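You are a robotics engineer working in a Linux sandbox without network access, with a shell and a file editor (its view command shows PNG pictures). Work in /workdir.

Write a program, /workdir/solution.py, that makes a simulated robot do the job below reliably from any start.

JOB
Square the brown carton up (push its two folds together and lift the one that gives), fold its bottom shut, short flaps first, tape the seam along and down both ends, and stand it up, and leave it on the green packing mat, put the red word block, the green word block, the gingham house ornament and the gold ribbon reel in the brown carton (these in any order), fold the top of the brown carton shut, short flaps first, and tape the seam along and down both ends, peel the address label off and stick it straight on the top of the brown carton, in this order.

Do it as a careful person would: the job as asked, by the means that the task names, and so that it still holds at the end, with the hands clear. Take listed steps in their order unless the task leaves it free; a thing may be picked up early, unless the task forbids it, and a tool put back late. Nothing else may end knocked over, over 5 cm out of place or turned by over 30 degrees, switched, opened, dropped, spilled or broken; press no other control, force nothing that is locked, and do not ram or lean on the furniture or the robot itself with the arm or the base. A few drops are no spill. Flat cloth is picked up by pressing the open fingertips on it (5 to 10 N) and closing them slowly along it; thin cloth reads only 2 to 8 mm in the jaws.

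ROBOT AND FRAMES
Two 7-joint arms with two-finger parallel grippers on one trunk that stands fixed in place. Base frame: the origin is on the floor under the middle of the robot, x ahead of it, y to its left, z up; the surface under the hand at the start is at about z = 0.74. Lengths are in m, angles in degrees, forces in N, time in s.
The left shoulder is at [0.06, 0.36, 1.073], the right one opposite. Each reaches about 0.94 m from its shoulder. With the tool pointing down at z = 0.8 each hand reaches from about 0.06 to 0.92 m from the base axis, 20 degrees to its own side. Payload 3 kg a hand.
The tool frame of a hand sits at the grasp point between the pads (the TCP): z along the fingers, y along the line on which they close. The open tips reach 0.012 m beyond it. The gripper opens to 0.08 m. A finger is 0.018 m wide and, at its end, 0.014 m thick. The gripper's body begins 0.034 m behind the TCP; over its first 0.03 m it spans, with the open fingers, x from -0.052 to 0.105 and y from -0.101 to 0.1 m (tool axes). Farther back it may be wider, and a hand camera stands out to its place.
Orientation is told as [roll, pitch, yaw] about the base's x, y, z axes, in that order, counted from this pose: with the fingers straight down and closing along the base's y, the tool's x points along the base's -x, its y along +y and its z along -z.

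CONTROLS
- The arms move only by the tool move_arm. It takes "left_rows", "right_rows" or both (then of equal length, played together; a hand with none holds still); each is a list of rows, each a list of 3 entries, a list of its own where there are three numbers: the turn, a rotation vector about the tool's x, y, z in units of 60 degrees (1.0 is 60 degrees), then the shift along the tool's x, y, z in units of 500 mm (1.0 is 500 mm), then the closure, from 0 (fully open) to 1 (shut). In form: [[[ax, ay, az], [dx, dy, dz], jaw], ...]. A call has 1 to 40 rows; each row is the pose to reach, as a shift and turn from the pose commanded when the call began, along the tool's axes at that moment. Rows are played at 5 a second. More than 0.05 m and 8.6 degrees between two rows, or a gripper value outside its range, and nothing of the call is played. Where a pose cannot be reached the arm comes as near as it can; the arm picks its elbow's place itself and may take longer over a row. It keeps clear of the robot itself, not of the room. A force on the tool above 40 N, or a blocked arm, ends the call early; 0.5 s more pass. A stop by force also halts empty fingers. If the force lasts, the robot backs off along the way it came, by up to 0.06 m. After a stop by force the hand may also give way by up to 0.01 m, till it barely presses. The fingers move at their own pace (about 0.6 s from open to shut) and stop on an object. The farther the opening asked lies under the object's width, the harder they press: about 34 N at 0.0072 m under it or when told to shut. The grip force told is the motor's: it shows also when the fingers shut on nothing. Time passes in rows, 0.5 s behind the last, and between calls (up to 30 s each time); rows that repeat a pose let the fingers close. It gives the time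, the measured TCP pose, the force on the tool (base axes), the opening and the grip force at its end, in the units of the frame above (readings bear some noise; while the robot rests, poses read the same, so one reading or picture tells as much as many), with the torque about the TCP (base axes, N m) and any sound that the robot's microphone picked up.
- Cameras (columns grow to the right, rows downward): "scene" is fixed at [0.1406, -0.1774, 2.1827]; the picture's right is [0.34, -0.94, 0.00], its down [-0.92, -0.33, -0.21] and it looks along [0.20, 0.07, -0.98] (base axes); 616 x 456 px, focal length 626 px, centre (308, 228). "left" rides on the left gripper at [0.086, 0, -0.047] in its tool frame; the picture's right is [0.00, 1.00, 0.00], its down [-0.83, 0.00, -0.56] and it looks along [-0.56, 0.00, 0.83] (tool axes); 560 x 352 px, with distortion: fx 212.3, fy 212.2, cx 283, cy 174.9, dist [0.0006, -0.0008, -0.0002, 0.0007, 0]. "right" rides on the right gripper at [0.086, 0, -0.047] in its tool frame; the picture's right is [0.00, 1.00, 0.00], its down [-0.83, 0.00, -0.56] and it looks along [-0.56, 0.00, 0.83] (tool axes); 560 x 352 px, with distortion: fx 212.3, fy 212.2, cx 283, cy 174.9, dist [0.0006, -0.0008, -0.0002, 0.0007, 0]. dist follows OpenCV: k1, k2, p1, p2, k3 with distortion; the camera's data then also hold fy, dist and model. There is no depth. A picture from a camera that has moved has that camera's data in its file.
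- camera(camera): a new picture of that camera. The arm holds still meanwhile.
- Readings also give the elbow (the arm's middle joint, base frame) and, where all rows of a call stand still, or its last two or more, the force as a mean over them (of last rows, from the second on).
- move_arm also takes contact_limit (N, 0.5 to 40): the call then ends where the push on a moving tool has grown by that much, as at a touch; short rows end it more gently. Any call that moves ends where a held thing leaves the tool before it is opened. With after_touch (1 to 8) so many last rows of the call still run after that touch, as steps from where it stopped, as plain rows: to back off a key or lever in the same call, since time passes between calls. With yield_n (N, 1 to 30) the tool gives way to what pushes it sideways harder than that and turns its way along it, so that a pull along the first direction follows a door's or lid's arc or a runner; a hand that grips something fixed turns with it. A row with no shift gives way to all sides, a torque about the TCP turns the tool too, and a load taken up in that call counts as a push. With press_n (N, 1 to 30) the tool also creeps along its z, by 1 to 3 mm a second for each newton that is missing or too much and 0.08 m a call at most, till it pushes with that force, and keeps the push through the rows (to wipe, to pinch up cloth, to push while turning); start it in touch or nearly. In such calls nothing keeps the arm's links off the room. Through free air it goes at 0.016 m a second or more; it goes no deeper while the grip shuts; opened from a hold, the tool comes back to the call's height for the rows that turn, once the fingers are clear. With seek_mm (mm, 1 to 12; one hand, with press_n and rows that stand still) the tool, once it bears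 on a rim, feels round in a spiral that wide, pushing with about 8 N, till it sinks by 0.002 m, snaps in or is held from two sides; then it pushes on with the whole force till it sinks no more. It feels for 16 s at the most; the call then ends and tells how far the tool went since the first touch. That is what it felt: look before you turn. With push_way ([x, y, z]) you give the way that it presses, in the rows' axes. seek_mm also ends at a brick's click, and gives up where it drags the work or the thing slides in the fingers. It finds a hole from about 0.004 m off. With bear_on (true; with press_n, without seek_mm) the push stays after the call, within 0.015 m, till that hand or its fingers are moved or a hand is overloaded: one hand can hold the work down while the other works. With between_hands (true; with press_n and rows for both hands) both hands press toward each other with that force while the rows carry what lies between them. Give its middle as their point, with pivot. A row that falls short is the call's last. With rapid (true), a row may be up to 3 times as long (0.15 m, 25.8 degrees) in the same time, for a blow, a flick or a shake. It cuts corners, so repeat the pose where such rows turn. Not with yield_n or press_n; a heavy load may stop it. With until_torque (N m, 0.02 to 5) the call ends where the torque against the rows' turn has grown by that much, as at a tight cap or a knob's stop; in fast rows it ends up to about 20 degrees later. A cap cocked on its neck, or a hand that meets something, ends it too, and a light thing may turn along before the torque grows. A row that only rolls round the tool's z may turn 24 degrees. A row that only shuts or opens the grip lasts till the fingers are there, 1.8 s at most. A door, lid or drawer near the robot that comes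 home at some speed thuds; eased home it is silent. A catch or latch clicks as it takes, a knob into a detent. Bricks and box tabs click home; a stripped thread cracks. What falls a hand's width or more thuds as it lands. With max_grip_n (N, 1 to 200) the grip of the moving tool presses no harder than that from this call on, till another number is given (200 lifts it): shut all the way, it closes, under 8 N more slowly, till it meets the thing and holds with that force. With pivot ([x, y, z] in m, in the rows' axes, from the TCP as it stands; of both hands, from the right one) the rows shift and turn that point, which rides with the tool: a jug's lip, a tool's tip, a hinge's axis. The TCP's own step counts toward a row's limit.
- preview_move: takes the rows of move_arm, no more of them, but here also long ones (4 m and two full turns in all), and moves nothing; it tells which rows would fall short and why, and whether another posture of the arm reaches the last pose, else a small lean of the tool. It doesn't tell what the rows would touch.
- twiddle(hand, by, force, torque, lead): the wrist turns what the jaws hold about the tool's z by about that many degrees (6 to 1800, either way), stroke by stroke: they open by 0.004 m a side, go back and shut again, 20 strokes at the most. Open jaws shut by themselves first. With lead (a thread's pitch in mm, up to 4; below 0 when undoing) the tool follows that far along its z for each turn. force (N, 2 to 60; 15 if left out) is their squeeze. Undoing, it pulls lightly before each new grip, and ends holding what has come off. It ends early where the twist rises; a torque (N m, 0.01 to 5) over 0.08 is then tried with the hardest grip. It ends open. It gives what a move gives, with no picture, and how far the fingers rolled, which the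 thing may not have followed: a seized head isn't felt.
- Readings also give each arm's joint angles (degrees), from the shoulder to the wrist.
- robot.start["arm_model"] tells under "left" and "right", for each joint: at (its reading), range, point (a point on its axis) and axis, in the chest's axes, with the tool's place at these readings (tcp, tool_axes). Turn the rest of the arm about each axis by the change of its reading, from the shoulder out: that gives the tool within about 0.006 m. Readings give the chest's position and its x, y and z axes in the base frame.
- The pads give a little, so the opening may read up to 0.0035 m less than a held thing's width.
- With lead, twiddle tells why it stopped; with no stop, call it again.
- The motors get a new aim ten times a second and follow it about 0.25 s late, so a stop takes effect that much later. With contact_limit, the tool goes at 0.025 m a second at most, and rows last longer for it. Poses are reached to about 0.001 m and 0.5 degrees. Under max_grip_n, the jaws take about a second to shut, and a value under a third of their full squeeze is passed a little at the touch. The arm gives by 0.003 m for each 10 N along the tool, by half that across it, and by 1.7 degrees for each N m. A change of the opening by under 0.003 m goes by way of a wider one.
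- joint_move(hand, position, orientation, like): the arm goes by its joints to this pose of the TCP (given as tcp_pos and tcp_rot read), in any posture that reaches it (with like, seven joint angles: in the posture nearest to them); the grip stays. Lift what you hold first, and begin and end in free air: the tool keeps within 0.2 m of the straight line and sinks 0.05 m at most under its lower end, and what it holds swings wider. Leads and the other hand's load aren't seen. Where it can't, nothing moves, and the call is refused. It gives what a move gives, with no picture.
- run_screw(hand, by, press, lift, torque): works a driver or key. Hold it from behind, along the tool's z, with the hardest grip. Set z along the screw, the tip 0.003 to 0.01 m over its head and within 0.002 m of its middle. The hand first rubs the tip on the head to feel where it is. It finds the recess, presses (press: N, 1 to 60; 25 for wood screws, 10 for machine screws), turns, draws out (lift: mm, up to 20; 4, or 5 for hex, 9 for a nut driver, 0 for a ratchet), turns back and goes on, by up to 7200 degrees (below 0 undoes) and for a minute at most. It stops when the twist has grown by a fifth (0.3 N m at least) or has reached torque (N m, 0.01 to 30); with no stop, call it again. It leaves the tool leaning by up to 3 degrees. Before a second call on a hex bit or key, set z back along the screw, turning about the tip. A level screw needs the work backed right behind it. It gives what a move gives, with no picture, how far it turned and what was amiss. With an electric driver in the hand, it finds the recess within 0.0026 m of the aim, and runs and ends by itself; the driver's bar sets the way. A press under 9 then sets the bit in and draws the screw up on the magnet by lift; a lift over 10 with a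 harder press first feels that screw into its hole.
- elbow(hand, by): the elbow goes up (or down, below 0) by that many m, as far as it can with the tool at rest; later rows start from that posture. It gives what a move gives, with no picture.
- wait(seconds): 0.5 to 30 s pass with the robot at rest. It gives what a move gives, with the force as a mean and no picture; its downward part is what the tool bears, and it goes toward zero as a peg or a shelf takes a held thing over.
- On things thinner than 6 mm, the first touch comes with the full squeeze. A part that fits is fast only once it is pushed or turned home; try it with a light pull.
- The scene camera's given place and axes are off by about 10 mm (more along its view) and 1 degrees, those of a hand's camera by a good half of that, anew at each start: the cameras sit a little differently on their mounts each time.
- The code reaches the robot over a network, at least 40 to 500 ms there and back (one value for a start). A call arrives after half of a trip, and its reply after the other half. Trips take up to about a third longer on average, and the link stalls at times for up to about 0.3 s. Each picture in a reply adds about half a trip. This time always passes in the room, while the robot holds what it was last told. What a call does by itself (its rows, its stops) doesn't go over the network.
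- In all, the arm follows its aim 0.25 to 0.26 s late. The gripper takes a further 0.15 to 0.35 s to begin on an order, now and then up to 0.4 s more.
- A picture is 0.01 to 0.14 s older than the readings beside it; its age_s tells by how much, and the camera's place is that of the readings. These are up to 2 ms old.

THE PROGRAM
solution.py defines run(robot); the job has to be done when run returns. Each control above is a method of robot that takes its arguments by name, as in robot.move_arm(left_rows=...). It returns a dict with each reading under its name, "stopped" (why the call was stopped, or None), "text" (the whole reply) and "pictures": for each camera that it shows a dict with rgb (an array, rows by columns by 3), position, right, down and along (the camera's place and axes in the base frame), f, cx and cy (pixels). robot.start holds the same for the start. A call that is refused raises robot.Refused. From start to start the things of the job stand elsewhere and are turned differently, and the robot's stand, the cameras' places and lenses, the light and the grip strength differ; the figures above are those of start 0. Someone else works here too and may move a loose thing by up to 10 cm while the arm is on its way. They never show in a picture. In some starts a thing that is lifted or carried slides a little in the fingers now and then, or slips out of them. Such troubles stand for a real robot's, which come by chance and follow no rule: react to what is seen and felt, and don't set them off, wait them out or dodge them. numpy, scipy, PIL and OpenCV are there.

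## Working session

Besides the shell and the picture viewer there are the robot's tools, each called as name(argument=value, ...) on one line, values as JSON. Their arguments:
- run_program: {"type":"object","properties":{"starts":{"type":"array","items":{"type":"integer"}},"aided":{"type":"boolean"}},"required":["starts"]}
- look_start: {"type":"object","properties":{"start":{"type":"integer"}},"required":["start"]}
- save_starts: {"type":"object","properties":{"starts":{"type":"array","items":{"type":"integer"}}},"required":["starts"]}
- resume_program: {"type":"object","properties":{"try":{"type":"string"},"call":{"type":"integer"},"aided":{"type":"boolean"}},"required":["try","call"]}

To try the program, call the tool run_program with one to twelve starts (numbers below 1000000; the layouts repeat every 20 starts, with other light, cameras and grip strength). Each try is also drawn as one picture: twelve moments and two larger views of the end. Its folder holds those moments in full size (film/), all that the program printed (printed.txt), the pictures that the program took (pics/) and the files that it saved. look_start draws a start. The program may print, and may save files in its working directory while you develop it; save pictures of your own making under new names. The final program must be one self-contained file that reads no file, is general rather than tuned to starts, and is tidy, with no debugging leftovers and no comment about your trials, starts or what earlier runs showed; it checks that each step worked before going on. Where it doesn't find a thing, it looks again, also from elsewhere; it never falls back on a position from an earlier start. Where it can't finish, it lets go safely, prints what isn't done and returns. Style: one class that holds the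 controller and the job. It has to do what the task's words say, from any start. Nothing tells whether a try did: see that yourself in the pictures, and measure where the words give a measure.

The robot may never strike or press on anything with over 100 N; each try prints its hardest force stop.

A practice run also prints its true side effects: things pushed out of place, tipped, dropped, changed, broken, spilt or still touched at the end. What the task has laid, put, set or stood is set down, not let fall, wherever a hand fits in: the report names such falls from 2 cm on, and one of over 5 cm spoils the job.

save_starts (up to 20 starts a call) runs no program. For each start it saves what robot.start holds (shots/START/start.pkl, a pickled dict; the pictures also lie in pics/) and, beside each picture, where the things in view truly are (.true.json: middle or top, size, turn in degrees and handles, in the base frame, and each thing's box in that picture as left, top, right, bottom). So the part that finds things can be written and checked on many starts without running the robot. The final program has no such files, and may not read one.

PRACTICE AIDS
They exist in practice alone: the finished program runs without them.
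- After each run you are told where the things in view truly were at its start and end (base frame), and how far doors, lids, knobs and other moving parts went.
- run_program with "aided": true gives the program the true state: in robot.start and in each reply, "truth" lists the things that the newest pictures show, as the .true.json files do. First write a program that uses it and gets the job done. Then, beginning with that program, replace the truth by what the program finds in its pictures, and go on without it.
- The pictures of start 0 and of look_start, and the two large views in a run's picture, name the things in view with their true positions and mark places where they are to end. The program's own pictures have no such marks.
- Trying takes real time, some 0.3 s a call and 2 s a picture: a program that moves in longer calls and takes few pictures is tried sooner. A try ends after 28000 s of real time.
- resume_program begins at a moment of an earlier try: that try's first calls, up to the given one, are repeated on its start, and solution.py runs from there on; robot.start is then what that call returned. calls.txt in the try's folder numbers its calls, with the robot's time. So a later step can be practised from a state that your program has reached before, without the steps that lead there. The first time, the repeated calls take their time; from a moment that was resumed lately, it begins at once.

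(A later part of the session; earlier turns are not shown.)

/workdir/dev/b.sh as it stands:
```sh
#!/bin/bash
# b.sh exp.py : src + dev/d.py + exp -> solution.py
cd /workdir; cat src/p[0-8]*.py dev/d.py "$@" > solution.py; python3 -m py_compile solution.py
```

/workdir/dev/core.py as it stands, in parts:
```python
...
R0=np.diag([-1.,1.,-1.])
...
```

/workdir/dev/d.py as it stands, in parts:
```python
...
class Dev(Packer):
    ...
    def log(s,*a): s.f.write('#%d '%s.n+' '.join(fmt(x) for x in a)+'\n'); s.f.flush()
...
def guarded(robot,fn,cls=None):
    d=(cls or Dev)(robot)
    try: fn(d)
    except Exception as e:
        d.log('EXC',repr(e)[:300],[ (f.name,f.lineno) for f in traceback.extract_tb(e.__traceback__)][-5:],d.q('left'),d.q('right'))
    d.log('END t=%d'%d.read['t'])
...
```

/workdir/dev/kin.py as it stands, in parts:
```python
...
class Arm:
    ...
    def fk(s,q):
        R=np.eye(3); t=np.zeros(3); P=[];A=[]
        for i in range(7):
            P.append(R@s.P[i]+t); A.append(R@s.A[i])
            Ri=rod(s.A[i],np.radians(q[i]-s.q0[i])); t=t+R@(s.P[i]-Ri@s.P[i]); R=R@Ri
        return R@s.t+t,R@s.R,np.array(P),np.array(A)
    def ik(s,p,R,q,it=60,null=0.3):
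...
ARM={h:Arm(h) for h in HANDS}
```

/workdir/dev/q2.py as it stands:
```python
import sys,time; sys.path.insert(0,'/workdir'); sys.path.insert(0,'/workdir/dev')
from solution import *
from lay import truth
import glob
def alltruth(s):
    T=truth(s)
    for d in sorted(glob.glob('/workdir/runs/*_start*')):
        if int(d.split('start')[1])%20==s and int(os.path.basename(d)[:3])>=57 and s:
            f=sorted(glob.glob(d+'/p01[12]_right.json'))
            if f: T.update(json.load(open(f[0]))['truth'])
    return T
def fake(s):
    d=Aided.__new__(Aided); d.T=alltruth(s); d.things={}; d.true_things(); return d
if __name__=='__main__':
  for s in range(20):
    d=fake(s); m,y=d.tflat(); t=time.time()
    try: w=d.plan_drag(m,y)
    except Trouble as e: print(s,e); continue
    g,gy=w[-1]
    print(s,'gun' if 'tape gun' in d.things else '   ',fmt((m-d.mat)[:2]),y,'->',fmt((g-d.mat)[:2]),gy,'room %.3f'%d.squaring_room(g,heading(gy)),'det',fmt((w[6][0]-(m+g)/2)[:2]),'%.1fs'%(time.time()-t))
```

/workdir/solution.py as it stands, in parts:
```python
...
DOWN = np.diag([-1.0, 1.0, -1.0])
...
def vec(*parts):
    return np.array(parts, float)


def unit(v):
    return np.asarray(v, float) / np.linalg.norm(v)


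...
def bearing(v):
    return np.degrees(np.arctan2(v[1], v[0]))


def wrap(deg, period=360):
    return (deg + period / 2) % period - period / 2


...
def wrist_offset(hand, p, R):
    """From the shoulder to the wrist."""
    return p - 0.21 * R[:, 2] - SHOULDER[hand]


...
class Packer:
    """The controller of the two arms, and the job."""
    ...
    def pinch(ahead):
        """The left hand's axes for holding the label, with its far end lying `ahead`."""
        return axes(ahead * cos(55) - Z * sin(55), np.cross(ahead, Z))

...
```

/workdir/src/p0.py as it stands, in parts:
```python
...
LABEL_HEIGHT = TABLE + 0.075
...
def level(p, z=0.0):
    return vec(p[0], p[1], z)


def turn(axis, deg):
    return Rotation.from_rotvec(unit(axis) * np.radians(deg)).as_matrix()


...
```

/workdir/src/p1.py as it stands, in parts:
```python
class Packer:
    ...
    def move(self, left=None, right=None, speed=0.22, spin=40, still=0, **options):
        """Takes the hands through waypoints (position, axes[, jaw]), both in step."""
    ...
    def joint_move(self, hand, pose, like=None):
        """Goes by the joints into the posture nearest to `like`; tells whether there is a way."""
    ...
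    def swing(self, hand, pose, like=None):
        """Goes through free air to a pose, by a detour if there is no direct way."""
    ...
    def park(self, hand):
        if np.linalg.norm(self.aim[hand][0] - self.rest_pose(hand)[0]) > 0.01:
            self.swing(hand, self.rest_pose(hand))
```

```bash
cd /workdir; cat src/p5*.py; cat dev/vh.py; cat dev/v9.py; cat dev/logs.sh; cat dev/res.py; cat dev/m4.py
```

```text
    # ---------------------------------------------------------------- taping

    @staticmethod
    def gun_grasp(place, yaw):
        """The right hand's pose on the handle of the gun as it lies."""
        return level(place + heading(yaw) * GUN_GRIP, GUN_HEIGHT), leaning(heading(yaw), GUN_TILT)

    def gun_pose(self, along, up, lean, across=0.0):
        """The right hand's pose with the roller's axle at this place over the carton's top.

        The gun travels along u, handle first; `lean` is its slope from the upright.
        """
        nose, side = -Z * cos(lean) - self.u * sin(lean), np.cross(Z, self.u)
        gun = np.column_stack([nose, np.cross(side, nose), side])
        roller = self.centre + self.u * along + side * across + Z * (LONG_HINGE + BOARD / 2 + up)
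        return roller - gun @ (ROLLER - X * (GUN_GRIP - self.gun_slide)), gun @ leaning(X, GUN_TILT - self.gun_sag)

    def holder_pose(self, along, angle=90, up=0.0):
        """The left hand's pose with a fingertip on each long flap, the flaps folded in by `angle`.

        The fingers stand aslant across the seam, so that the hand can lean away from the other arm.
        """
        w = np.cross(Z, self.u)
        finger = w * (HALF_W - BOARD / 2 - 0.058 * sin(angle)) + self.u * (0.02 if along > 0 else 0)
        tilt = np.interp(angle, [50, 85], [18, 30]) if along > 0 else 20
        R = leaning(unit(np.cross(Z, finger)) * np.sign(along), tilt, -np.sign(along))
        tips = self.centre + self.u * along + Z * (LONG_HINGE + BOARD / 2 + 0.058 * cos(angle) + up)
        return tips - tip_edge(R, -Z), R, max(1 - np.linalg.norm(finger) / 0.04, 0)

    def has_gun(self):
        return self.jaw['right'] == 1 and 0.012 < self.read['right_grip_width'] < 0.046

    def take_gun(self):
        """Comes down behind the handle and slides up to it, till its tail rests against the hand."""
        self.park('left')
        self.find('tape gun', self.things['tape gun'][0])
        p, R = self.gun_grasp(*self.things['tape gun'])
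        self.swing('right', (p + 0.25 * Z, R))
        self.move(right=(p + 0.13 * Z, R, 0.0))
        p, R = self.follow('tape gun', 'right', (p, R))
        ahead = heading(self.things['tape gun'][1])
        self.move(right=(p - 0.016 * ahead + 0.05 * Z, R, 0.3), speed=0.15)
        if not self.feel_to('right', (p - 0.016 * ahead, R), 6):
            raise Trouble('something is in the way of the hand')
        self.move(right=(p + 0.002 * ahead, R), speed=0.02)
        self.grip('right', 1.0, max_grip_n=200)
        if not self.has_gun():
            raise Trouble('the tape gun is not in the hand')
        self.gun_home = self.gun_home or self.things['tape gun']
        self.gun_slide = self.gun_sag = 0.0
        self.move(right=(p + 0.16 * Z, R), speed=0.035)
        self.move(right=(p + 0.33 * Z, R), speed=0.1)

    def return_gun(self, aside=False):
        """Lays the gun down where it was taken from, or for the time being farther from the mat."""
        place, yaw = self.gun_home
        if aside:
            place = vec(place[0], min(place[1] - 0.03, self.mat[1] - 0.37), 0)
        p, R = self.gun_grasp(place - self.gun_slide * heading(yaw), yaw)
        if self.gun_sag:  # Hanging nose down, a handle that was prised aside comes back into line.
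            self.move(right=self.gun_pose(-0.05, 0.06, 5), speed=0.12, spin=20, still=3)
        self.move(right=(p + 0.33 * Z, R), spin=20)
        self.swing('right', self.aim['right'])
        self.move(right=(p + 0.16 * Z, R), speed=0.1)
        self.move(right=(p + 0.03 * Z, R), speed=0.035)
        if not self.has_gun():
            raise Trouble('the tape gun has slipped out of the hand')
        self.move(right=(p, R), speed=0.02)
        self.grip('right', 0.3)
        self.things['tape gun'], self.gun_home = (place, yaw), self.gun_home if aside else None
        self.move(right=(p + 0.07 * Z, R), speed=0.1)
        self.rise('right')

    def hold_down(self, along):
        self.move(left=self.holder_pose(along, 90, -0.001), speed=0.03)
        self.move(left=self.aim['left'], still=7, press_n=15, bear_on=True,
                  push_way=(self.aim['left'][1].T @ -Z).tolist())

    def run_roller(self, pose, normal, gain, offset, stations, push):
        """Presses the roller on a face and rolls it through the stations; returns the last offset.

        pose(station, offset) is the hand's pose, with the offset counted along the face's normal.
        Where the handle prises a weak grip open, the hand turns against it and so wedges it tighter;
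        the gun then slews in the fingers by a fifth of that angle.
        """
        def felt():
            prised = (self.read['right_grip_width'] - self.gun_width) / 0.0004
            prised *= prised > 2.5
            return prised, (5.5 if prised else push) - (self.force('right') - self.gun_weight) @ normal

        self.move(right=pose(stations[0], offset), speed=0.05, spin=15, still=3)
        first, twist, self.sounds = offset, 0.0, ''
        for station in stations:
            for _ in range(30):
                if not self.has_gun():
                    raise Trouble('the tape gun has slipped out of the hand')
                prised, lack = felt()
                self.gun_sag = max(self.gun_sag, 0.2 * prised)
                offset -= np.clip(lack * gain, -0.002, 0.002) / (3 if prised else 1)
                p, R = pose(station, offset)
                way = -np.sign(np.cross(R[:, 2], R @ ROLLER_IN_HAND) @ normal)
                twist = np.clip(twist + way * np.clip(2 * lack, -1, 4), -prised - 4, prised + 4) if prised else 0
                if abs(first - offset) > 0.04 or abs(twist) > 42:
                    self.move(right=pose(station, first), speed=0.03, spin=15)
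                    raise Trouble('the tape roller does not press on the carton')
                self.move(right=(p, R @ turn(Z, twist)), speed=0.03, spin=15, still=4)
                if felt()[1] < 1:
                    break
        if len(stations) > 1 and 'rip' not in self.sounds:
            raise Trouble('the tape does not run')
        return offset

    def tape_seam(self):
        """Tapes up one end, along the seam and down the other, with the left hand holding the flaps."""
        u, w = self.u, np.cross(Z, self.u)
        p, R, jaw = self.holder_pose(0.072, 44, 0.045)
        self.swing('left', (p - 0.17 * w + 0.03 * Z, R))
        self.move(right=[self.gun_pose(0.1, 0.09, 35), self.gun_pose(-0.155, 0.12, 30)])
        self.swing('right', self.aim['right'], TAPING_POSTURE)
        self.move(right=[self.gun_pose(-0.16, 0.02, 12), self.gun_pose(-0.15, -0.02, 3)], still=8)
        self.gun_weight, self.gun_width = self.force('right'), self.read['right_grip_width']

        self.move(left=[(p - 0.07 * w, R, jaw), (p, R), self.holder_pose(0.072, 44, 0.012)], speed=0.12)
        self.move(left=[self.holder_pose(0.072, angle) for angle in range(44, 90, 7)], speed=0.02)
        self.hold_down(0.072)

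        self.move(right=self.gun_pose(-0.145, -0.047, 3), speed=0.1)
        out = self.run_roller(lambda up, out: self.gun_pose(-out, up, 3), -u, 0.001, 0.134,
                              np.linspace(-0.047, -0.008, 5), 5.5)
        self.move(right=[self.gun_pose(-out, -0.008, 3), self.gun_pose(-0.135, -0.008, 3),
                         self.gun_pose(-0.135, 0.033, 3), self.gun_pose(-0.106, 0.033, 3)], speed=0.05, spin=15)

        def on_top(along, up):
            return self.gun_pose(along, up, np.interp(along, [-0.106, -0.05, -0.01, 0.1], [3, -22, -22, 55]))
        self.gun_slide = self.run_roller(on_top, Z, 0.0003, 0.031, [-0.106], 7) - 0.009
        up = self.run_roller(on_top, Z, 0.0003, 0.009, np.linspace(-0.106, -0.01, 9), 7)
        self.move(left=self.holder_pose(0.072, 90, 0.02), speed=0.04)
        p, R, _ = self.holder_pose(0.072, 90, 0.05)
        self.move(left=[(p, R), (p - 0.2 * w + 0.05 * Z, R)], speed=0.15)
        self.run_roller(on_top, Z, 0.0003, up, np.linspace(-0.01, 0.106, 13), 7)

        p, R, jaw = self.holder_pose(-0.05, 90, 0.06)
        self.move(left=[(p - 0.15 * w + 0.05 * Z, R, jaw), (p, R), self.holder_pose(-0.05, 90, 0.012)], speed=0.15)
        self.hold_down(-0.05)
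        self.move(right=[self.gun_pose(0.106, 0.026, 55), self.gun_pose(0.138, 0.024, 65),
                         self.gun_pose(0.138, -0.011, 72)], speed=0.05, spin=15)
        self.run_roller(lambda up, out: self.gun_pose(out, up, 72), u, 0.0004, 0.135,
                        np.linspace(-0.011, -0.049, 5), 6)
        self.move(right=self.shifted('right', 0.11 * u + 0.012 * Z), speed=0.05)
        self.move(right=self.gun_pose(0.22, 0.1, 50, 0.05), speed=0.1)
        self.move(left=self.holder_pose(-0.05, 90, 0.03), speed=0.05)
        self.rise('left')

    def shows_tape(self, views):
        """Whether the seam has the tape's colour; gloss may wash it out in some of the views."""
        seam = self.centre + SHUT_END * Z + np.outer(np.linspace(-0.1, 0.1, 9), self.u)
        strips = seam + np.outer([0, -0.05, 0.05], np.cross(Z, self.u))[:, None]
        shades = np.array([sample(view, 'orange', strips, 1.5) for view in views])
        return ((shades[:, 0] - shades[:, 1:].max(axis=1)).max(axis=0) > 0.15).mean() > 0.6

    def tape(self):
        self.take_gun()
        self.tape_seam()
        self.park('left')
        self.return_gun()
        self.flaps.update({(LONG, hand): 90 for hand in HANDS})
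        views = self.find_carton()
        if not (self.shows_tape(views) or self.shows_tape(views + self.look_at(self.centre + 0.05 * Z, 1))):
            raise Trouble('the seam is not taped')
import sys,glob,json,time,os; sys.path.insert(0,'/workdir')
from solution import *
np.set_printoptions(precision=1,suppress=True,linewidth=200)
class Off(Packer):
    def __init__(s): s.mount={h:np.zeros(6) for h in HANDS}; s.jaw={h:0 for h in HANDS}; s.things={}; s.T={}
    def call(s,c,camera): return {'pictures':{camera:s.P}}
    def load(s,f):
        f=f[:-4] if f.endswith('png') else f; P=json.load(open(f+'.json')); P['rgb']=cv2.imread(f+'.png')[:,:,::-1].copy(); s.P=P; s.T=P['truth']
        v=s.picture(f.split('_')[-1]); v['rgb']=P['rgb']; v['T']=P['truth']; v['name']=f; return v
def draw(v,model,place,yaw,sc=2):
    im=cv2.resize(v['rgb'][:,:,::-1],None,fx=sc,fy=sc,interpolation=cv2.INTER_CUBIC)
    for cue,pts,w in model(v,place,yaw,0.002):
        if cue in('edge cos',):
            for a,b in zip(*project(v,pts)): cv2.circle(im,(int(a*sc+sc/2),int(b*sc+sc/2)),1,(255,255,0),-1)
    return im
def tile(ims,cols,out='/workdir/view/a.png'):
    ims=[i if i.ndim==3 else cv2.cvtColor((np.clip(i,0,1)*255).astype(np.uint8),cv2.COLOR_GRAY2BGR) for i in ims]
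    ims+=[ims[0]*0]*(-len(ims)%cols); cv2.imwrite(out,np.vstack([np.hstack(ims[i:i+cols]) for i in range(0,len(ims),cols)]))
def err(p,y,tp,ty,per=360): return '(%4.1f %4.1f %4.1f)'%(*((p-tp)[:2]*1000),wrap(y-ty,per))
from vh import *
import pickle, multiprocessing as mp
ANG=np.arange(-69,104,3)
def views_of(f):
    L=pickle.load(open(f,'rb')); d=os.path.dirname(f); o=Off(); vs=[]
    for n in range(L['n'][0]+1,L['n'][1]+1):
        for g in glob.glob(d+'/p%03d_*.png'%n):
            P=json.load(open(g[:-4]+'.json')); h=g[:-4].split('_')[-1]; o.mount[h]=vec(*P['mount']); o.jaw[h]=P['jaw']; vs.append(o.load(g))
    o.centre,o.u,o.flaps,o.depth=L['centre'],L['u'],L['flaps'],L['depth']
    return o,vs[-2:],L
def one(f):
    o,vs,L=views_of(f)
    if not L['true']: return None
    tf=L['true'][2]
    place,yaw,sc=o.fit(vs,o.carton_model(tf),level(L['true'][0]),bearing(L['true'][1]),0.006,2,0.13,0.004)
    out={}
    for k in tf:
        rows=[]
        for a in ANG:
            m=o.carton_model({**tf,k:a})
            rows.append([o.rate(vs,m,place,yaw,st)[0] for st in (0.004,0.002)]+[np.mean([len(m(v,place,yaw,0.002)[0][1]) for v in vs])/250])
        out[k]=np.array(rows)
    return f,tf,out,sc
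if __name__=='__main__':
    with mp.Pool(2) as p: R=[r for r in p.map(one,sorted(glob.glob('/workdir/runs/06[12]_*/look_*.pkl'))) if r]
    pickle.dump(R,open('curves.pkl','wb')); print(len(R))
#!/bin/bash
# logs.sh [pattern] : logs of the last batch
n=$(ls /workdir/runs | sort | tail -1 | cut -c1-3)
for d in /workdir/runs/${n}_*; do echo "### $(basename $d)"; egrep "${1:-.}" $d/log.txt | cut -c1-${2:-200}; done
# res.py state.pkl first_step [extra] -> dev/yr.py
import pickle,numpy as np,sys
s=pickle.load(open(sys.argv[1],'rb'))
def r(v):
    if isinstance(v,np.ndarray): return 'vec(*%r)'%v.round(6).tolist()
    if isinstance(v,dict): return '{'+','.join('%r:%s'%(k,r(x)) for k,x in v.items())+'}'
    if isinstance(v,tuple): return '('+','.join(r(x) for x in v)+',)'
    return repr(float(v)) if isinstance(v,(np.floating,np.integer)) else repr(v)
open('/workdir/dev/yr.py','w').write('def job(d):\n    resume(d,%s,%r)\n    %s\n    d.work(); d.st(); d.dump("label")\ndef run(robot): guarded(robot,job,Aided)\n'%(r(s),sys.argv[2],sys.argv[3] if len(sys.argv)>3 else ''))
from mock import *
import mock
class M(Mock):
    def __init__(s,l):
        s.flaps={(a,h):0 for a in (LONG,SHORT) for h in HANDS}; s.depth=OPEN_END; s.gun_home=s.carried=None; s.blocked=[]; s.berth=BERTH; s.gun_slide=s.gun_sag=0.
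        super().__init__(l); s.read={'right_joint angles':None,'left_grip_width':0.04,'right_grip_width':0.022}; s.flat=Aided.tflat(s)
    def stage(s,n): s.cur=s.rep.setdefault(n,dict(m=99,c=1,a=1,hh=1))
    def picture(s,h): return {'eye':Z,'axes':np.eye(3)}
    def match(s,*a): return True
    def find_flat(s): s.look_at(level(s.mat,TABLE+0.08)); return s.flat
    def drag_flat(s,way): s.touch=True; super().drag_flat(way); s.touch=False; s.flat=way[-1]
    touch=False
    def play(s,rows,opt): super().play(rows,opt); return {'stopped':'x' if s.touch and 'contact_limit' in opt else None}
    def force(s,h): return (s.u if s.centre is not None else heading(s.flat[1]))*SIDE[h]*14
    def raise_walls(s,m,u):
        s.hover(lambda h,a:(lambda p,R,j:(m+p,R,j))(*s.fold_pose(h,u,a)),(2,)); s.u=u; s.centre=level(m+u*(0.09-FLAT_L/2+HALF_L),LYING); s.rise(*HANDS)
    def find_carton(s,*a):
        c=s.cur; s.stage('look'); s.look_at(s.centre+0.05*Z); s.cur=c; return []
    def shows_tape(s,v): return True
    def fit(s,*a): return np.zeros(3),0,1
    def label_on_top(s): s.look_at(s.centre+0.05*Z); return s.centre+SHUT_END*Z-0.034*X,-90
    def run_roller(s,pose,normal,gain,offset,stations,push):
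        s.gun_sag=6; s.move(right=[pose(x,offset-0.008) for x in stations]); return offset-0.008
    def persist(s,step,*a):
        if step==s.survey: return
        s.skip=a or {'tape':('tape gun',),'label':('label feeder',)}.get(step.__name__,())
        s.stage(step.__name__[:7]+(a[0][:3] if a else str(int(s.depth==SHUT_END)))); step(*a)
def one(l):
    m=M(l); m.work(); return m.rep
mock.one=one
report(None,[int(a) for a in sys.argv[1:]] or range(20))
```

```bash
cd /workdir; ls runs | tail -12; grep -h -B1 -A1 "REFUSED" runs/080_*/log.txt runs/079_*/log.txt runs/078_*/log.txt | cut -c1-330 | head -40
```

```text
078_start138
078_start208
078_start213
078_start216
079_start202
079_start204
079_start206
079_start213
080_start204
080_start206
080_start208
080_start213
#125   refusal it found no way there; nothing moved
#125   REFUSED left [45,-13,-17,148,-58,22,-192] [0.5,-0.157,1.068] [53, 35, -12, 105, 86, 37, -27] [-24,-20,-1,139,-1,62,-25]
#125   refusal it found no way there; nothing moved
#125   REFUSED left [45,-13,-17,148,-58,22,-192] [0.497,-0.02,1.128] None [-24,-20,-1,139,-1,62,-25]
#125   refusal it found no way there; nothing moved
#125   REFUSED left [45,-13,-17,148,-58,22,-192] [0.497,0.1,1.188] None [-24,-20,-1,139,-1,62,-25]
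#125 TROUBLE the left arm finds no way
--
#656   refusal it found no way there; nothing moved
#656   REFUSED left [42,-13,-14,148,-58,23,-191] [0.465,-0.159,1.017] [53, 35, -12, 105, 86, 37, -27] [-24,-20,-1,139,0,62,-25]
#661   offset [0.9,0.,-1.3] [0.,0.,0.]
```

```bash
cd /workdir; grep -h "hold\|left the tool\|TROUBLE" runs/079_start206/log.txt runs/080_start206/log.txt | cut -c1-250 | head -40; cat dev/mock.py | head -80
```

```text
#380   hold 0.040 [-15.,0.,11.] 0
#382   hold 0.040 [-15.,-0.,14.] 3
#401   hold 0.040 [-11.,-1.,13.] 0
#403   hold 0.040 [-12.,1.,13.] 0
#422   hold 0.049 [-1.,-0.,11.] 0
#424   hold 0.049 [-2.,-0.,10.] 0
#443   hold 0.053 [-1.,-1.,12.] 0
#445   hold 0.053 [-1.,-0.,12.] 0
#446  ! heard: thud|stopped (left hand): the held thing left the tool; the commanded pose is now the measured one
#446 TROUBLE a move was stopped: stopped (left hand): the held thing left the tool; the commanded pose is now the measured one [('set_down', 1259), ('swing', 382), ('joint_move', 1634)] [36,24,10,99,-14,58,-90] [-24,-20,-1,139,0,62,-25] bbf=90 btf=-4
#479 TROUBLE the gold ribbon reel is not seen [('pack', 1294)] [31,33,10,82,7,79,37] [-25,-20,-1,139,0,61,-25] btf=-46 bw=91 fbf=90 ftf=-47 lbf=89 ltf=-47 lw=88 rtf=-47
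#503 TROUBLE the gold ribbon reel is not seen [('pack', 1294)] [31,33,10,83,7,78,37] [-25,-20,-1,139,0,61,-25] bbf=90 btf=-46 bw=91 fbf=90 ftf=-47 lbf=89 ltf=-47 lw=88
#527 TROUBLE the gold ribbon reel is not seen [('pack', 1294)] [31,33,10,82,8,79,37] [-25,-20,-1,139,0,62,-25] bbf=90 btf=-46 bw=91 fbf=90 ftf=-47 lbf=89 ltf=-47 lw=88
#155   hold 0.040 [-16.,0.,9.] 0
#157   hold 0.040 [-16.,1.,9.] 0
#170   hold 0.040 [-14.,0.,11.] 0
#172   hold 0.040 [-14.,-0.,12.] 0
#185   hold 0.049 [2.,0.,11.] 0
#187  ! stopped in row 8 (left hand): the held thing left the tool; the commanded pose is now the measured one
#187 TROUBLE gingham house ornament a move was stopped: stopped in row 8 (left hand): the held thing left the tool; the commanded pose is now the measured one
#198   hold 0.053 [-0.,-1.,13.] 0
#200   hold 0.053 [-0.,-0.,13.] 0
#213   hold 0.040 [-6.,-0.,17.] 0
#215   hold 0.040 [-6.,-0.,18.] 0
#232 TROUBLE green word block the green word block is not seen
#242 TROUBLE gingham house ornament something is in the way of the hand
#252 TROUBLE gold ribbon reel something is in the way of the hand
import sys; sys.path.insert(0,'/workdir'); sys.path.insert(0,'/workdir/dev')
import kin
from solution import *
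from q2 import alltruth
K=np.linspace(0,1,8)[:,None]
def links(h,q):
    t,R,P,A=kin.ARM[h].fk(q); e=P[1]+A[2]*np.sign(A[2]@(P[3]-P[1]))*0.316; f=P[4]-A[4]*np.sign(A[4]@(P[4]-P[3]))*0.3
    segs=[(P[1],P[1]+(e-P[1])*0.8),(P[3]-0.05*A[3],P[3]+0.05*A[3]),(f,P[4]),(P[4]-0.04*A[5],P[4]+0.04*A[5]),(t-R[:,2]*0.12,t-R[:,2]*0.25)]
    return np.vstack([a+K*(b-a) for a,b in segs])
BOX=np.array([(x,y,z) for x in(-.025,.025) for y in np.linspace(-.102,.102,9) for z in(-.037,-.1)])
class Mock(Packer):
    def __init__(s,lay):
        s.T=alltruth(lay); s.things={}; Dev.true_things(s); s.sounds=''; s.centre=None
        if 'tape gun' not in s.things: s.things['tape gun']=(s.mat+vec(-0.04,-0.32,0),5)
        s.qs={h:kin.ARM[h].q0.copy() for h in HANDS}; s.aim={h:s.rest_pose(h) for h in HANDS}; s.jaw={h:0. for h in HANDS}; s.read={}
        s.rep={}; s.stage('init'); s.skip=()
        for h in HANDS: s.swing(h,s.aim[h])
    def stage(s,n): 
        s.cur=s.rep.setdefault(n,dict(m=99,c=1,a=1,hh=1))
        if n!='init' and n[0]!='+': s.park('left'); s.park('right')
    def pose(s,h): return s.aim[h]
    def force(s,h): return s.u*SIDE[h]*5
    def check(s,hs):
        c=s.cur
        for h in hs:
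            q,err,m,P=kin.ARM[h].ik(*s.aim[h],s.qs[h],it=10,null=0.1)
            if err>0.002: q,err,m,P=kin.ARM[h].ik(*s.aim[h],q,it=40,null=0.1)
            s.qs[h]=q; m=m if err<0.002 else -err*1000
            if m<c['m']: c['m']=m; c['q']=h[0]+str(np.round(q).astype(int).tolist())+fmt(s.aim[h][0])+str([(f.name,f.lineno) for f in traceback.extract_stack() if 'solution' in f.filename and f.name not in('move','swing','move_one','move_both','work','look','hover')][-2:])
            pts=hand_points(*s.aim[h],s.jaw[h])
            for k,v in s.things.items():
                if k in s.skip: continue
                d=clearance(pts,{k:v})
                if d<c['c']: c['c']=d; c['w']=h[0]+':'+k.split()[-1]+(str([f.lineno for f in traceback.extract_stack() if 'solution' in f.filename][-5:-1])+fmt(s.aim[h][0]) if -0.01<d<0.007 else '')
            d=pts[:len(HAND_HULL),2].min()-TABLE
            if d<c['c']: c['c']=d; c['w']=h[0]+':table'
        c['a']=min(c['a'],np.linalg.norm(links('left',s.qs['left'])[:,None]-links('right',s.qs['right'])[None],axis=-1).min())
        a,b=[np.vstack([hand_points(*s.aim[h],s.jaw[h]),s.aim[h][0]+BOX@s.aim[h][1].T]) for h in HANDS]
        c['hh']=min(c['hh'],np.linalg.norm(a[:,None]-b[None],axis=-1).min())
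    def play(s,rows,opt):
        n=len(next(iter(rows.values())))
        for i in sorted(set(range(2,n,3))|{n-1}):
            for h in rows: s.aim[h],s.jaw[h]=rows[h][i][:2],rows[h][i][2]
            s.check(rows)
        return {'stopped':'x' if 'contact_limit' in opt else None}
    class robot:
        class Refused(Exception): pass
    def call(s,control,**a):
        if control=='joint_move':
            h=a['hand']; R=Rotation.from_euler('xyz',a['orientation'],degrees=True).as_matrix()@DOWN
            A=kin.ARM[h]; q,err=A.ik(vec(*a['position']),R,np.clip(a['like'],A.lo,A.hi),null=0.02)[:2]
            if err>0.002: q=min([o[0] for o in A.sols(vec(*a['position']),R)]+[q+1000],key=lambda q:np.linalg.norm(q-a['like']))
            s.qs[h]=q; s.aim[h]=(vec(*a['position']),R); s.check([h])
        return {'stopped':None}
def report(fn,lays=range(20)):
    import multiprocessing as mp
    global FN; FN=fn
    with mp.Pool(2) as p: R=p.map(one,list(lays))
    for l,r in zip(lays,R):
        if len(r)<10: print('SHORT',l)
    for st in max(R,key=len):
        if st=='init': continue
        rs=[(l,r[st]) for l,r in zip(lays,R) if st in r]
        f=lambda k,n,g:' '.join(g(l,r) for l,r in sorted(rs,key=lambda x:x[1][k])[:n])
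        w=min(rs,key=lambda x:x[1]['m'])[1]
        print('%-8s'%st,'joint',f('m',3,lambda l,r:'%d:%.0f'%(l,r['m'])),w.get('q'),'| clr',f('c',3,lambda l,r:'%d:%.0f%s'%(l,r['c']*1000,r.get('w'))),'| arm',f('a',1,lambda l,r:'%d:%.0f'%(l,r['a']*1000)),'| hand',f('hh',1,lambda l,r:'%d:%.0f'%(l,r['hh']*1000)))
def one(l):
    m=Mock(l); FN(m); return m.rep
```

```bash
cd /workdir/dev; cat > t1.py <<'E'
import sys; sys.path.insert(0,'/workdir')
import kin, numpy as np
from solution import *
np.set_printoptions(precision=3,suppress=True,linewidth=200)
A=kin.ARM['left']; print(A.lo,A.hi)
q0=np.array([45,-13,-17,148,-58,22,-192.]); t0,R0,P,_=A.fk(q0); print(t0,R0)
def path(q0,p,R,like):
    q,err=A.ik(p,R,np.clip(like,A.lo,A.hi),null=0.02)[:2]
    T=np.array([A.fk(q0+(q-q0)*k)[0] for k in np.linspace(0,1,21)]); d=unit(p-T[0]); dev=np.linalg.norm((T-T[0])-np.outer((T-T[0])@d,d),axis=1)
    print(q.round(),err,'sink',min(T[0,2],p[2])-T[:,2].min(),'dev',dev.max(), 'dev2',np.linalg.norm(T-(T[0]+np.linspace(0,1,21)[:,None]*(p-T[0])),axis=1).max())
def like(p,R):
    az=bearing(wrist_offset('left',p,R)); yaw=wrap(bearing(-R[:,0])+50)-50
    return [-az,15,0,125,0,50,-(az-yaw)]
path(q0,vec(.5,-.157,1.068),Packer.pinch(-Y),[53,35,-12,105,86,37,-27])
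for p in (vec(.497,-.02,1.128),vec(.497,.1,1.188),vec(.45,.26,1.08)): path(q0,p,DOWN,like(p,DOWN))
q1=np.array([42,-13,-14,148,-58,23,-191.]); print(A.fk(q1)[0])
for p in (vec(.48,-.02,1.077),vec(.48,.1,1.137)): path(q1,p,DOWN,like(p,DOWN))
E
python3 t1.py; grep -n "" ../runs/079_start213/calls.txt | sed -n 650,662p | cut -c1-260
```

```text
[-164.  -99. -164.    6. -164.  -33. -209.] [164.  99. 164. 174. 164. 179. 119.]
[0.496 0.117 1.024] [[-0.002 -0.82   0.572]
 [-1.    -0.004 -0.009]
 [ 0.01  -0.572 -0.82 ]]
[ 66.  14. -21. 109.  47.  40.  14.] 4.655770484235147e-16 sink 0.0 dev 0.03715598138354817 dev2 0.04935427717786749
[ 41.   3.  -0. 106.  -0.  71.  41.] 1.0635489019136479e-16 sink 0.0 dev 0.0543168872430754 dev2 0.05771762216110529
[ 31. -10.   0. 112.   0.  77.  31.] 1.7573158929297124e-16 sink 0.0 dev 0.059288524918318826 dev2 0.05928877970339113
[ 14. -26.   0. 144.   0.  62.  14.] 3.3301452332963795e-16 sink 0.0 dev 0.03976137672906845 dev2 0.04515398990666994
[0.497 0.121 1.024]
[ 42.   3.  -0. 114.  -0.  63.  42.] 4.98230910684264e-16 sink 0.0 dev 0.03942123273181236 dev2 0.047524586801553435
[ 32. -12.   0. 122.   0.  70.  32.] 6.418175205054617e-17 sink 0.0 dev 0.047534308432869044 dev2 0.04829338714289496
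650:650 1362.1 s move_arm
651:651 1364.8 s move_arm
652:652 1366.3 s move_arm
653:653 1367.7 s move_arm
654:654 1369.3 s move_arm
655:655 1374.0 s move_arm
656:656 1375.3 s move_arm
657:657 1381.9 s joint_move
658:658 1384.0 s joint_move
659:659 1385.4 s move_arm
660:660 1387.4 s joint_move
661:661 1387.5 s camera
662:662 1389.7 s joint_move
```

```bash
cd /workdir; cat > dev/ya.py <<'E'
def job(d):
    d.mat=vec(0.52,-0.16,0); d.park('right')
    R0=np.array([[-0.002,-0.82,0.572],[-1,-0.004,-0.009],[0.01,-0.572,-0.82]]); R0=Rotation.from_matrix(R0).as_matrix()
    goal=(vec(0.5,-0.157,1.068),d.pinch(-Y)); L=[53,35,-12,105,86,37,-27]
    def setup(p=vec(0.496,0.117,1.024)):
        d.park('left'); d.swing('left',(p+vec(0.1,0,-0.05),R0),[40, 35, -15, 110, -70, 28, -155]); d.move(left=(p,R0)); d.log('setup',d.q('left'))
    setup(); d.log('direct',d.joint_move('left',goal,L),d.q('left'))
    for name,fn in (('roll',lambda p,R:(p,R@turn(Z,60))),('roll-',lambda p,R:(p,R@turn(Z,-10))),('up',lambda p,R:(p+0.08*Z,R)),('out',lambda p,R:(p+0.08*X,R)),('half',lambda p,R:(p-0.1*Y+0.03*Z,R))):
        try:
            setup(); d.move(left=fn(*d.aim['left'])); q=d.q('left'); d.log(name,q,d.joint_move('left',goal,L),d.q('left'))
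        except Trouble as e: d.log(name,e)
def run(robot): guarded(robot,job,Dev)
E
dev/b.sh dev/ya.py
```

```text
(no output)
```

run_program(starts=[213], aided=true)

```text
start 213: the program ran to its end; ended at 103 s after 29 calls; force stops 0; side effects: none; picture: runs/081_start213/film.png
truly, at the start (base frame, m): brown carton middle [0.461, -0.11, 0.742], turned -90.0 degrees; green packing mat top [0.466, -0.185, 0.74], turned -90.0 degrees; red word block middle [0.327, 0.068, 0.758], turned 151.0 degrees; brown carton inside top [0.416, -0.11, 0.818], turned -90.0 degrees; green word block middle [0.519, 0.214, 0.758], turned 91.0 degrees; gingham house ornament middle [0.494, 0.1, 0.751], turned 121.0 degrees; gold ribbon reel middle [0.325, 0.19, 0.754], turned -35.0 degrees; address label middle [0.584, 0.115, 0.815], turned -90.0 degrees; label feeder middle [0.622, 0.115, 0.777], turned -90.0 degrees; brown carton back wall middle [0.461, -0.26, 0.751], turned to 178.0 degrees (shut 90.0, open 0.0); brown carton back top flap middle [0.55, -0.26, 0.751], turned to 0.0 degrees (shut 90.0, open 0.0); brown carton back bottom flap middle [0.372, -0.26, 0.751], turned to 0.0 degrees (shut 90.0, open 0.0); brown carton front top flap middle [0.55, -0.11, 0.742], turned to 0.0 degrees (shut 90.0, open 0.0); brown carton left wall middle [0.461, -0.075, 0.748], turned to 2.0 degrees (shut 90.0, open 0.0); brown carton left top flap middle [0.546, -0.075, 0.748], turned to 0.0 degrees (shut 90.0, open 0.0); brown carton front bottom flap middle [0.372, -0.11, 0.742], turned to 0.0 degrees (shut 90.0, open 0.0)
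truly, at the end (base frame, m): brown carton middle [0.461, -0.11, 0.742], turned -90.0 degrees; green packing mat top [0.466, -0.185, 0.74], turned -90.0 degrees; red word block middle [0.327, 0.068, 0.758], turned 151.0 degrees; green word block middle [0.519, 0.214, 0.758], turned 91.0 degrees; gingham house ornament middle [0.494, 0.1, 0.751], turned 121.0 degrees; gold ribbon reel middle [0.325, 0.19, 0.754], turned -35.0 degrees; address label middle [0.584, 0.115, 0.815], turned -90.0 degrees; red tape gun middle [0.485, -0.488, 0.769], turned 6.0 degrees; brown carton left wall middle [0.461, -0.075, 0.748], turned to 2.0 degrees (shut 90.0, open 0.0); brown carton left top flap middle [0.546, -0.075, 0.748], turned to 0.0 degrees (shut 90.0, open 0.0); brown carton front top flap middle [0.55, -0.11, 0.742], turned to 0.0 degrees (shut 90.0, open 0.0); brown carton back wall middle [0.461, -0.26, 0.751], turned to 178.0 degrees (shut 90.0, open 0.0); brown carton back top flap middle [0.55, -0.26, 0.751], turned to 0.0 degrees (shut 90.0, open 0.0); brown carton left bottom flap middle [0.376, -0.075, 0.748], turned to 0.0 degrees (shut 90.0, open 0.0); brown carton front bottom flap middle [0.372, -0.11, 0.742], turned to 0.0 degrees (shut 90.0, open 0.0); brown carton right wall middle [0.461, -0.295, 0.744], turned to 2.0 degrees (shut 90.0, open 0.0)
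truly, parts that move: brown carton back wall turns from 90 (shut) to 0 (open) degrees: 178 at the start, 178 to 178 on the way, 178 at the end; brown carton back top flap turns from 90 (shut) to 0 (open) degrees: 0 at the start, 0 to 0 on the way, 0 at the end; brown carton back bottom flap turns from 90 (shut) to 0 (open) degrees: 0 at the start, 0 to 0 on the way, 0 at the end; brown carton front top flap turns from 90 (shut) to 0 (open) degrees: 0 at the start, 0 to 0 on the way, 0 at the end; brown carton left wall turns from 90 (shut) to 0 (open) degrees: 2 at the start, 2 to 2 on the way, 2 at the end; brown carton left top flap turns from 90 (shut) to 0 (open) degrees: 0 at the start, 0 to 0 on the way, 0 at the end; brown carton front bottom flap turns from 90 (shut) to 0 (open) degrees: 0 at the start, 0 to 0 on the way, 0 at the end; brown carton left bottom flap turns from 90 (shut) to 0 (open) degrees: 0 at the start, 0 to 0 on the way, 0 at the end
```

```bash
cd /workdir; dev/logs.sh
```

```text
### 081_start213
#4 setup [11,-14,17,150,-44,16,-202]
#5 direct True [90,19,-49,108,58,46,9]
#8 setup [10,-13,17,150,-45,16,-200]
#9  ! left hand out of reach, approached as far as the arm can: row 5 (row 5: joint 7 at its end (1 is at the shoulder); short by 0.0 m and 8.0 degrees)
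#9 roll a pose is out of reach
#12 setup [11,-13,17,150,-46,16,-200]
#14 roll- [10,-13,18,150,-44,16,-191] True [90,19,-49,108,58,46,9]
#17 setup [11,-13,17,150,-45,16,-201]
#19 up [39,-21,-8,145,-40,31,-208] True [90,19,-48,108,57,46,9]
#22 setup [10,-14,18,150,-46,16,-200]
#24 out [8,-1,16,137,-48,17,-203] True [90,19,-49,108,58,46,9]
#27 setup [10,-14,18,150,-45,16,-201]
#29 half [15,-7,24,137,-43,28,-195] True [90,19,-48,108,58,46,9]
#29 END t=103
```

```bash
cd /workdir; cat > dev/ya.py <<'E'
def job(d):
    d.mat=vec(0.466,-0.185,0); d.park('right')
    R0=np.array([[-0.002,-0.82,0.572],[-1,-0.004,-0.009],[0.01,-0.572,-0.82]]); R0=Rotation.from_matrix(R0).as_matrix()
    goal=(vec(0.5,-0.157,1.068),d.pinch(-Y)); L=[53,35,-12,105,86,37,-27]
    def setup(p=vec(0.496,0.117,1.024)):
        d.park('left'); ahead=X; R=d.pinch(ahead); g=level(vec(0.584,0.115,0)-0.027*ahead,LABEL_HEIGHT+0.003)-0.012*R[:,2]
        d.swing('left',(g-0.05*ahead+0.14*Z,R),[40, 35, -15, 110, -70, 28, -155]); d.move(left=(g-0.05*ahead+0.06*Z,R)); d.move(left=(g+0.06*Z-0.1*R[:,2],R)); d.move(left=(p,R)); d.log('setup',d.q('left'))
    setup(); d.log('direct',d.joint_move('left',goal,L),d.q('left'))
    for name,fn in (('roll-',lambda p,R:(p,R@turn(Z,-60))),('up',lambda p,R:(p+0.08*Z,R)),('out',lambda p,R:(p+0.08*X,R)),('half',lambda p,R:(p-0.1*Y+0.03*Z,R))):
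        try:
            setup(); d.move(left=fn(*d.aim['left'])); q=d.q('left'); d.log(name,q,d.joint_move('left',goal,L),d.q('left'))
        except Trouble as e: d.log(name,e)
def run(robot): guarded(robot,job,Dev)
E
dev/b.sh dev/ya.py
```

```text
(no output)
```

run_program(starts=[213], aided=true)

```text
start 213: the program ran to its end; ended at 92 s after 35 calls; force stops 0; side effects: none; picture: runs/082_start213/film.png
truly, at the start (base frame, m): brown carton middle [0.461, -0.11, 0.742], turned -90.0 degrees; green packing mat top [0.466, -0.185, 0.74], turned -90.0 degrees; red word block middle [0.327, 0.068, 0.758], turned 151.0 degrees; brown carton inside top [0.416, -0.11, 0.818], turned -90.0 degrees; green word block middle [0.519, 0.214, 0.758], turned 91.0 degrees; gingham house ornament middle [0.494, 0.1, 0.751], turned 121.0 degrees; gold ribbon reel middle [0.325, 0.19, 0.754], turned -35.0 degrees; address label middle [0.584, 0.115, 0.815], turned -90.0 degrees; label feeder middle [0.622, 0.115, 0.777], turned -90.0 degrees; brown carton back wall middle [0.461, -0.26, 0.751], turned to 178.0 degrees (shut 90.0, open 0.0); brown carton back top flap middle [0.55, -0.26, 0.751], turned to 0.0 degrees (shut 90.0, open 0.0); brown carton back bottom flap middle [0.372, -0.26, 0.751], turned to 0.0 degrees (shut 90.0, open 0.0); brown carton front top flap middle [0.55, -0.11, 0.742], turned to 0.0 degrees (shut 90.0, open 0.0); brown carton left wall middle [0.461, -0.075, 0.748], turned to 2.0 degrees (shut 90.0, open 0.0); brown carton left top flap middle [0.546, -0.075, 0.748], turned to 0.0 degrees (shut 90.0, open 0.0); brown carton front bottom flap middle [0.372, -0.11, 0.742], turned to 0.0 degrees (shut 90.0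, open 0.0)
truly, at the end (base frame, m): brown carton middle [0.461, -0.11, 0.742], turned -90.0 degrees; green packing mat top [0.466, -0.185, 0.74], turned -90.0 degrees; red word block middle [0.327, 0.068, 0.758], turned 151.0 degrees; green word block middle [0.519, 0.214, 0.758], turned 91.0 degrees; gingham house ornament middle [0.494, 0.1, 0.751], turned 121.0 degrees; gold ribbon reel middle [0.325, 0.19, 0.754], turned -35.0 degrees; address label middle [0.584, 0.115, 0.815], turned -90.0 degrees; red tape gun middle [0.485, -0.488, 0.769], turned 6.0 degrees; brown carton left wall middle [0.461, -0.075, 0.748], turned to 2.0 degrees (shut 90.0, open 0.0); brown carton left top flap middle [0.546, -0.075, 0.748], turned to 0.0 degrees (shut 90.0, open 0.0); brown carton front top flap middle [0.55, -0.11, 0.742], turned to 0.0 degrees (shut 90.0, open 0.0); brown carton back wall middle [0.461, -0.26, 0.751], turned to 178.0 degrees (shut 90.0, open 0.0); brown carton back top flap middle [0.55, -0.26, 0.751], turned to 0.0 degrees (shut 90.0, open 0.0); brown carton left bottom flap middle [0.376, -0.075, 0.748], turned to 0.0 degrees (shut 90.0, open 0.0); brown carton front bottom flap middle [0.372, -0.11, 0.742], turned to 0.0 degrees (shut 90.0, open 0.0); brown carton right wall middle [0.461, -0.295, 0.744], turned to 2.0 degrees (shut 90.0, open 0.0)
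truly, parts that move: brown carton back wall turns from 90 (shut) to 0 (open) degrees: 178 at the start, 178 to 178 on the way, 178 at the end; brown carton back top flap turns from 90 (shut) to 0 (open) degrees: 0 at the start, 0 to 0 on the way, 0 at the end; brown carton back bottom flap turns from 90 (shut) to 0 (open) degrees: 0 at the start, 0 to 0 on the way, 0 at the end; brown carton front top flap turns from 90 (shut) to 0 (open) degrees: 0 at the start, 0 to 0 on the way, 0 at the end; brown carton left wall turns from 90 (shut) to 0 (open) degrees: 2 at the start, 2 to 2 on the way, 2 at the end; brown carton left top flap turns from 90 (shut) to 0 (open) degrees: 0 at the start, 0 to 0 on the way, 0 at the end; brown carton front bottom flap turns from 90 (shut) to 0 (open) degrees: 0 at the start, 0 to 0 on the way, 0 at the end; brown carton left bottom flap turns from 90 (shut) to 0 (open) degrees: 0 at the start, 0 to 0 on the way, 0 at the end
```

```bash
cd /workdir; dev/logs.sh
```

```text
### 082_start213
#6 setup [43,-13,-15,148,-58,22,-193]
#7 direct True [89,19,-47,108,57,46,10]
#12 setup [45,-13,-16,148,-58,23,-193]
#14 roll- [38,-13,-10,148,-56,22,-132] True [90,19,-49,108,58,46,9]
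#19 setup [44,-13,-16,148,-58,22,-192]
#21 up [48,-22,-16,144,-45,33,-205] True [90,19,-48,108,57,46,10]
#26 setup [44,-13,-16,148,-58,23,-192]
#28 out [43,-1,-19,137,-49,18,-203] True [90,19,-48,108,57,46,9]
#33 setup [43,-13,-15,148,-57,22,-193]
#35 half [49,-6,-8,136,-48,32,-192] True [90,19,-48,108,57,46,9]
#35 END t=91
```

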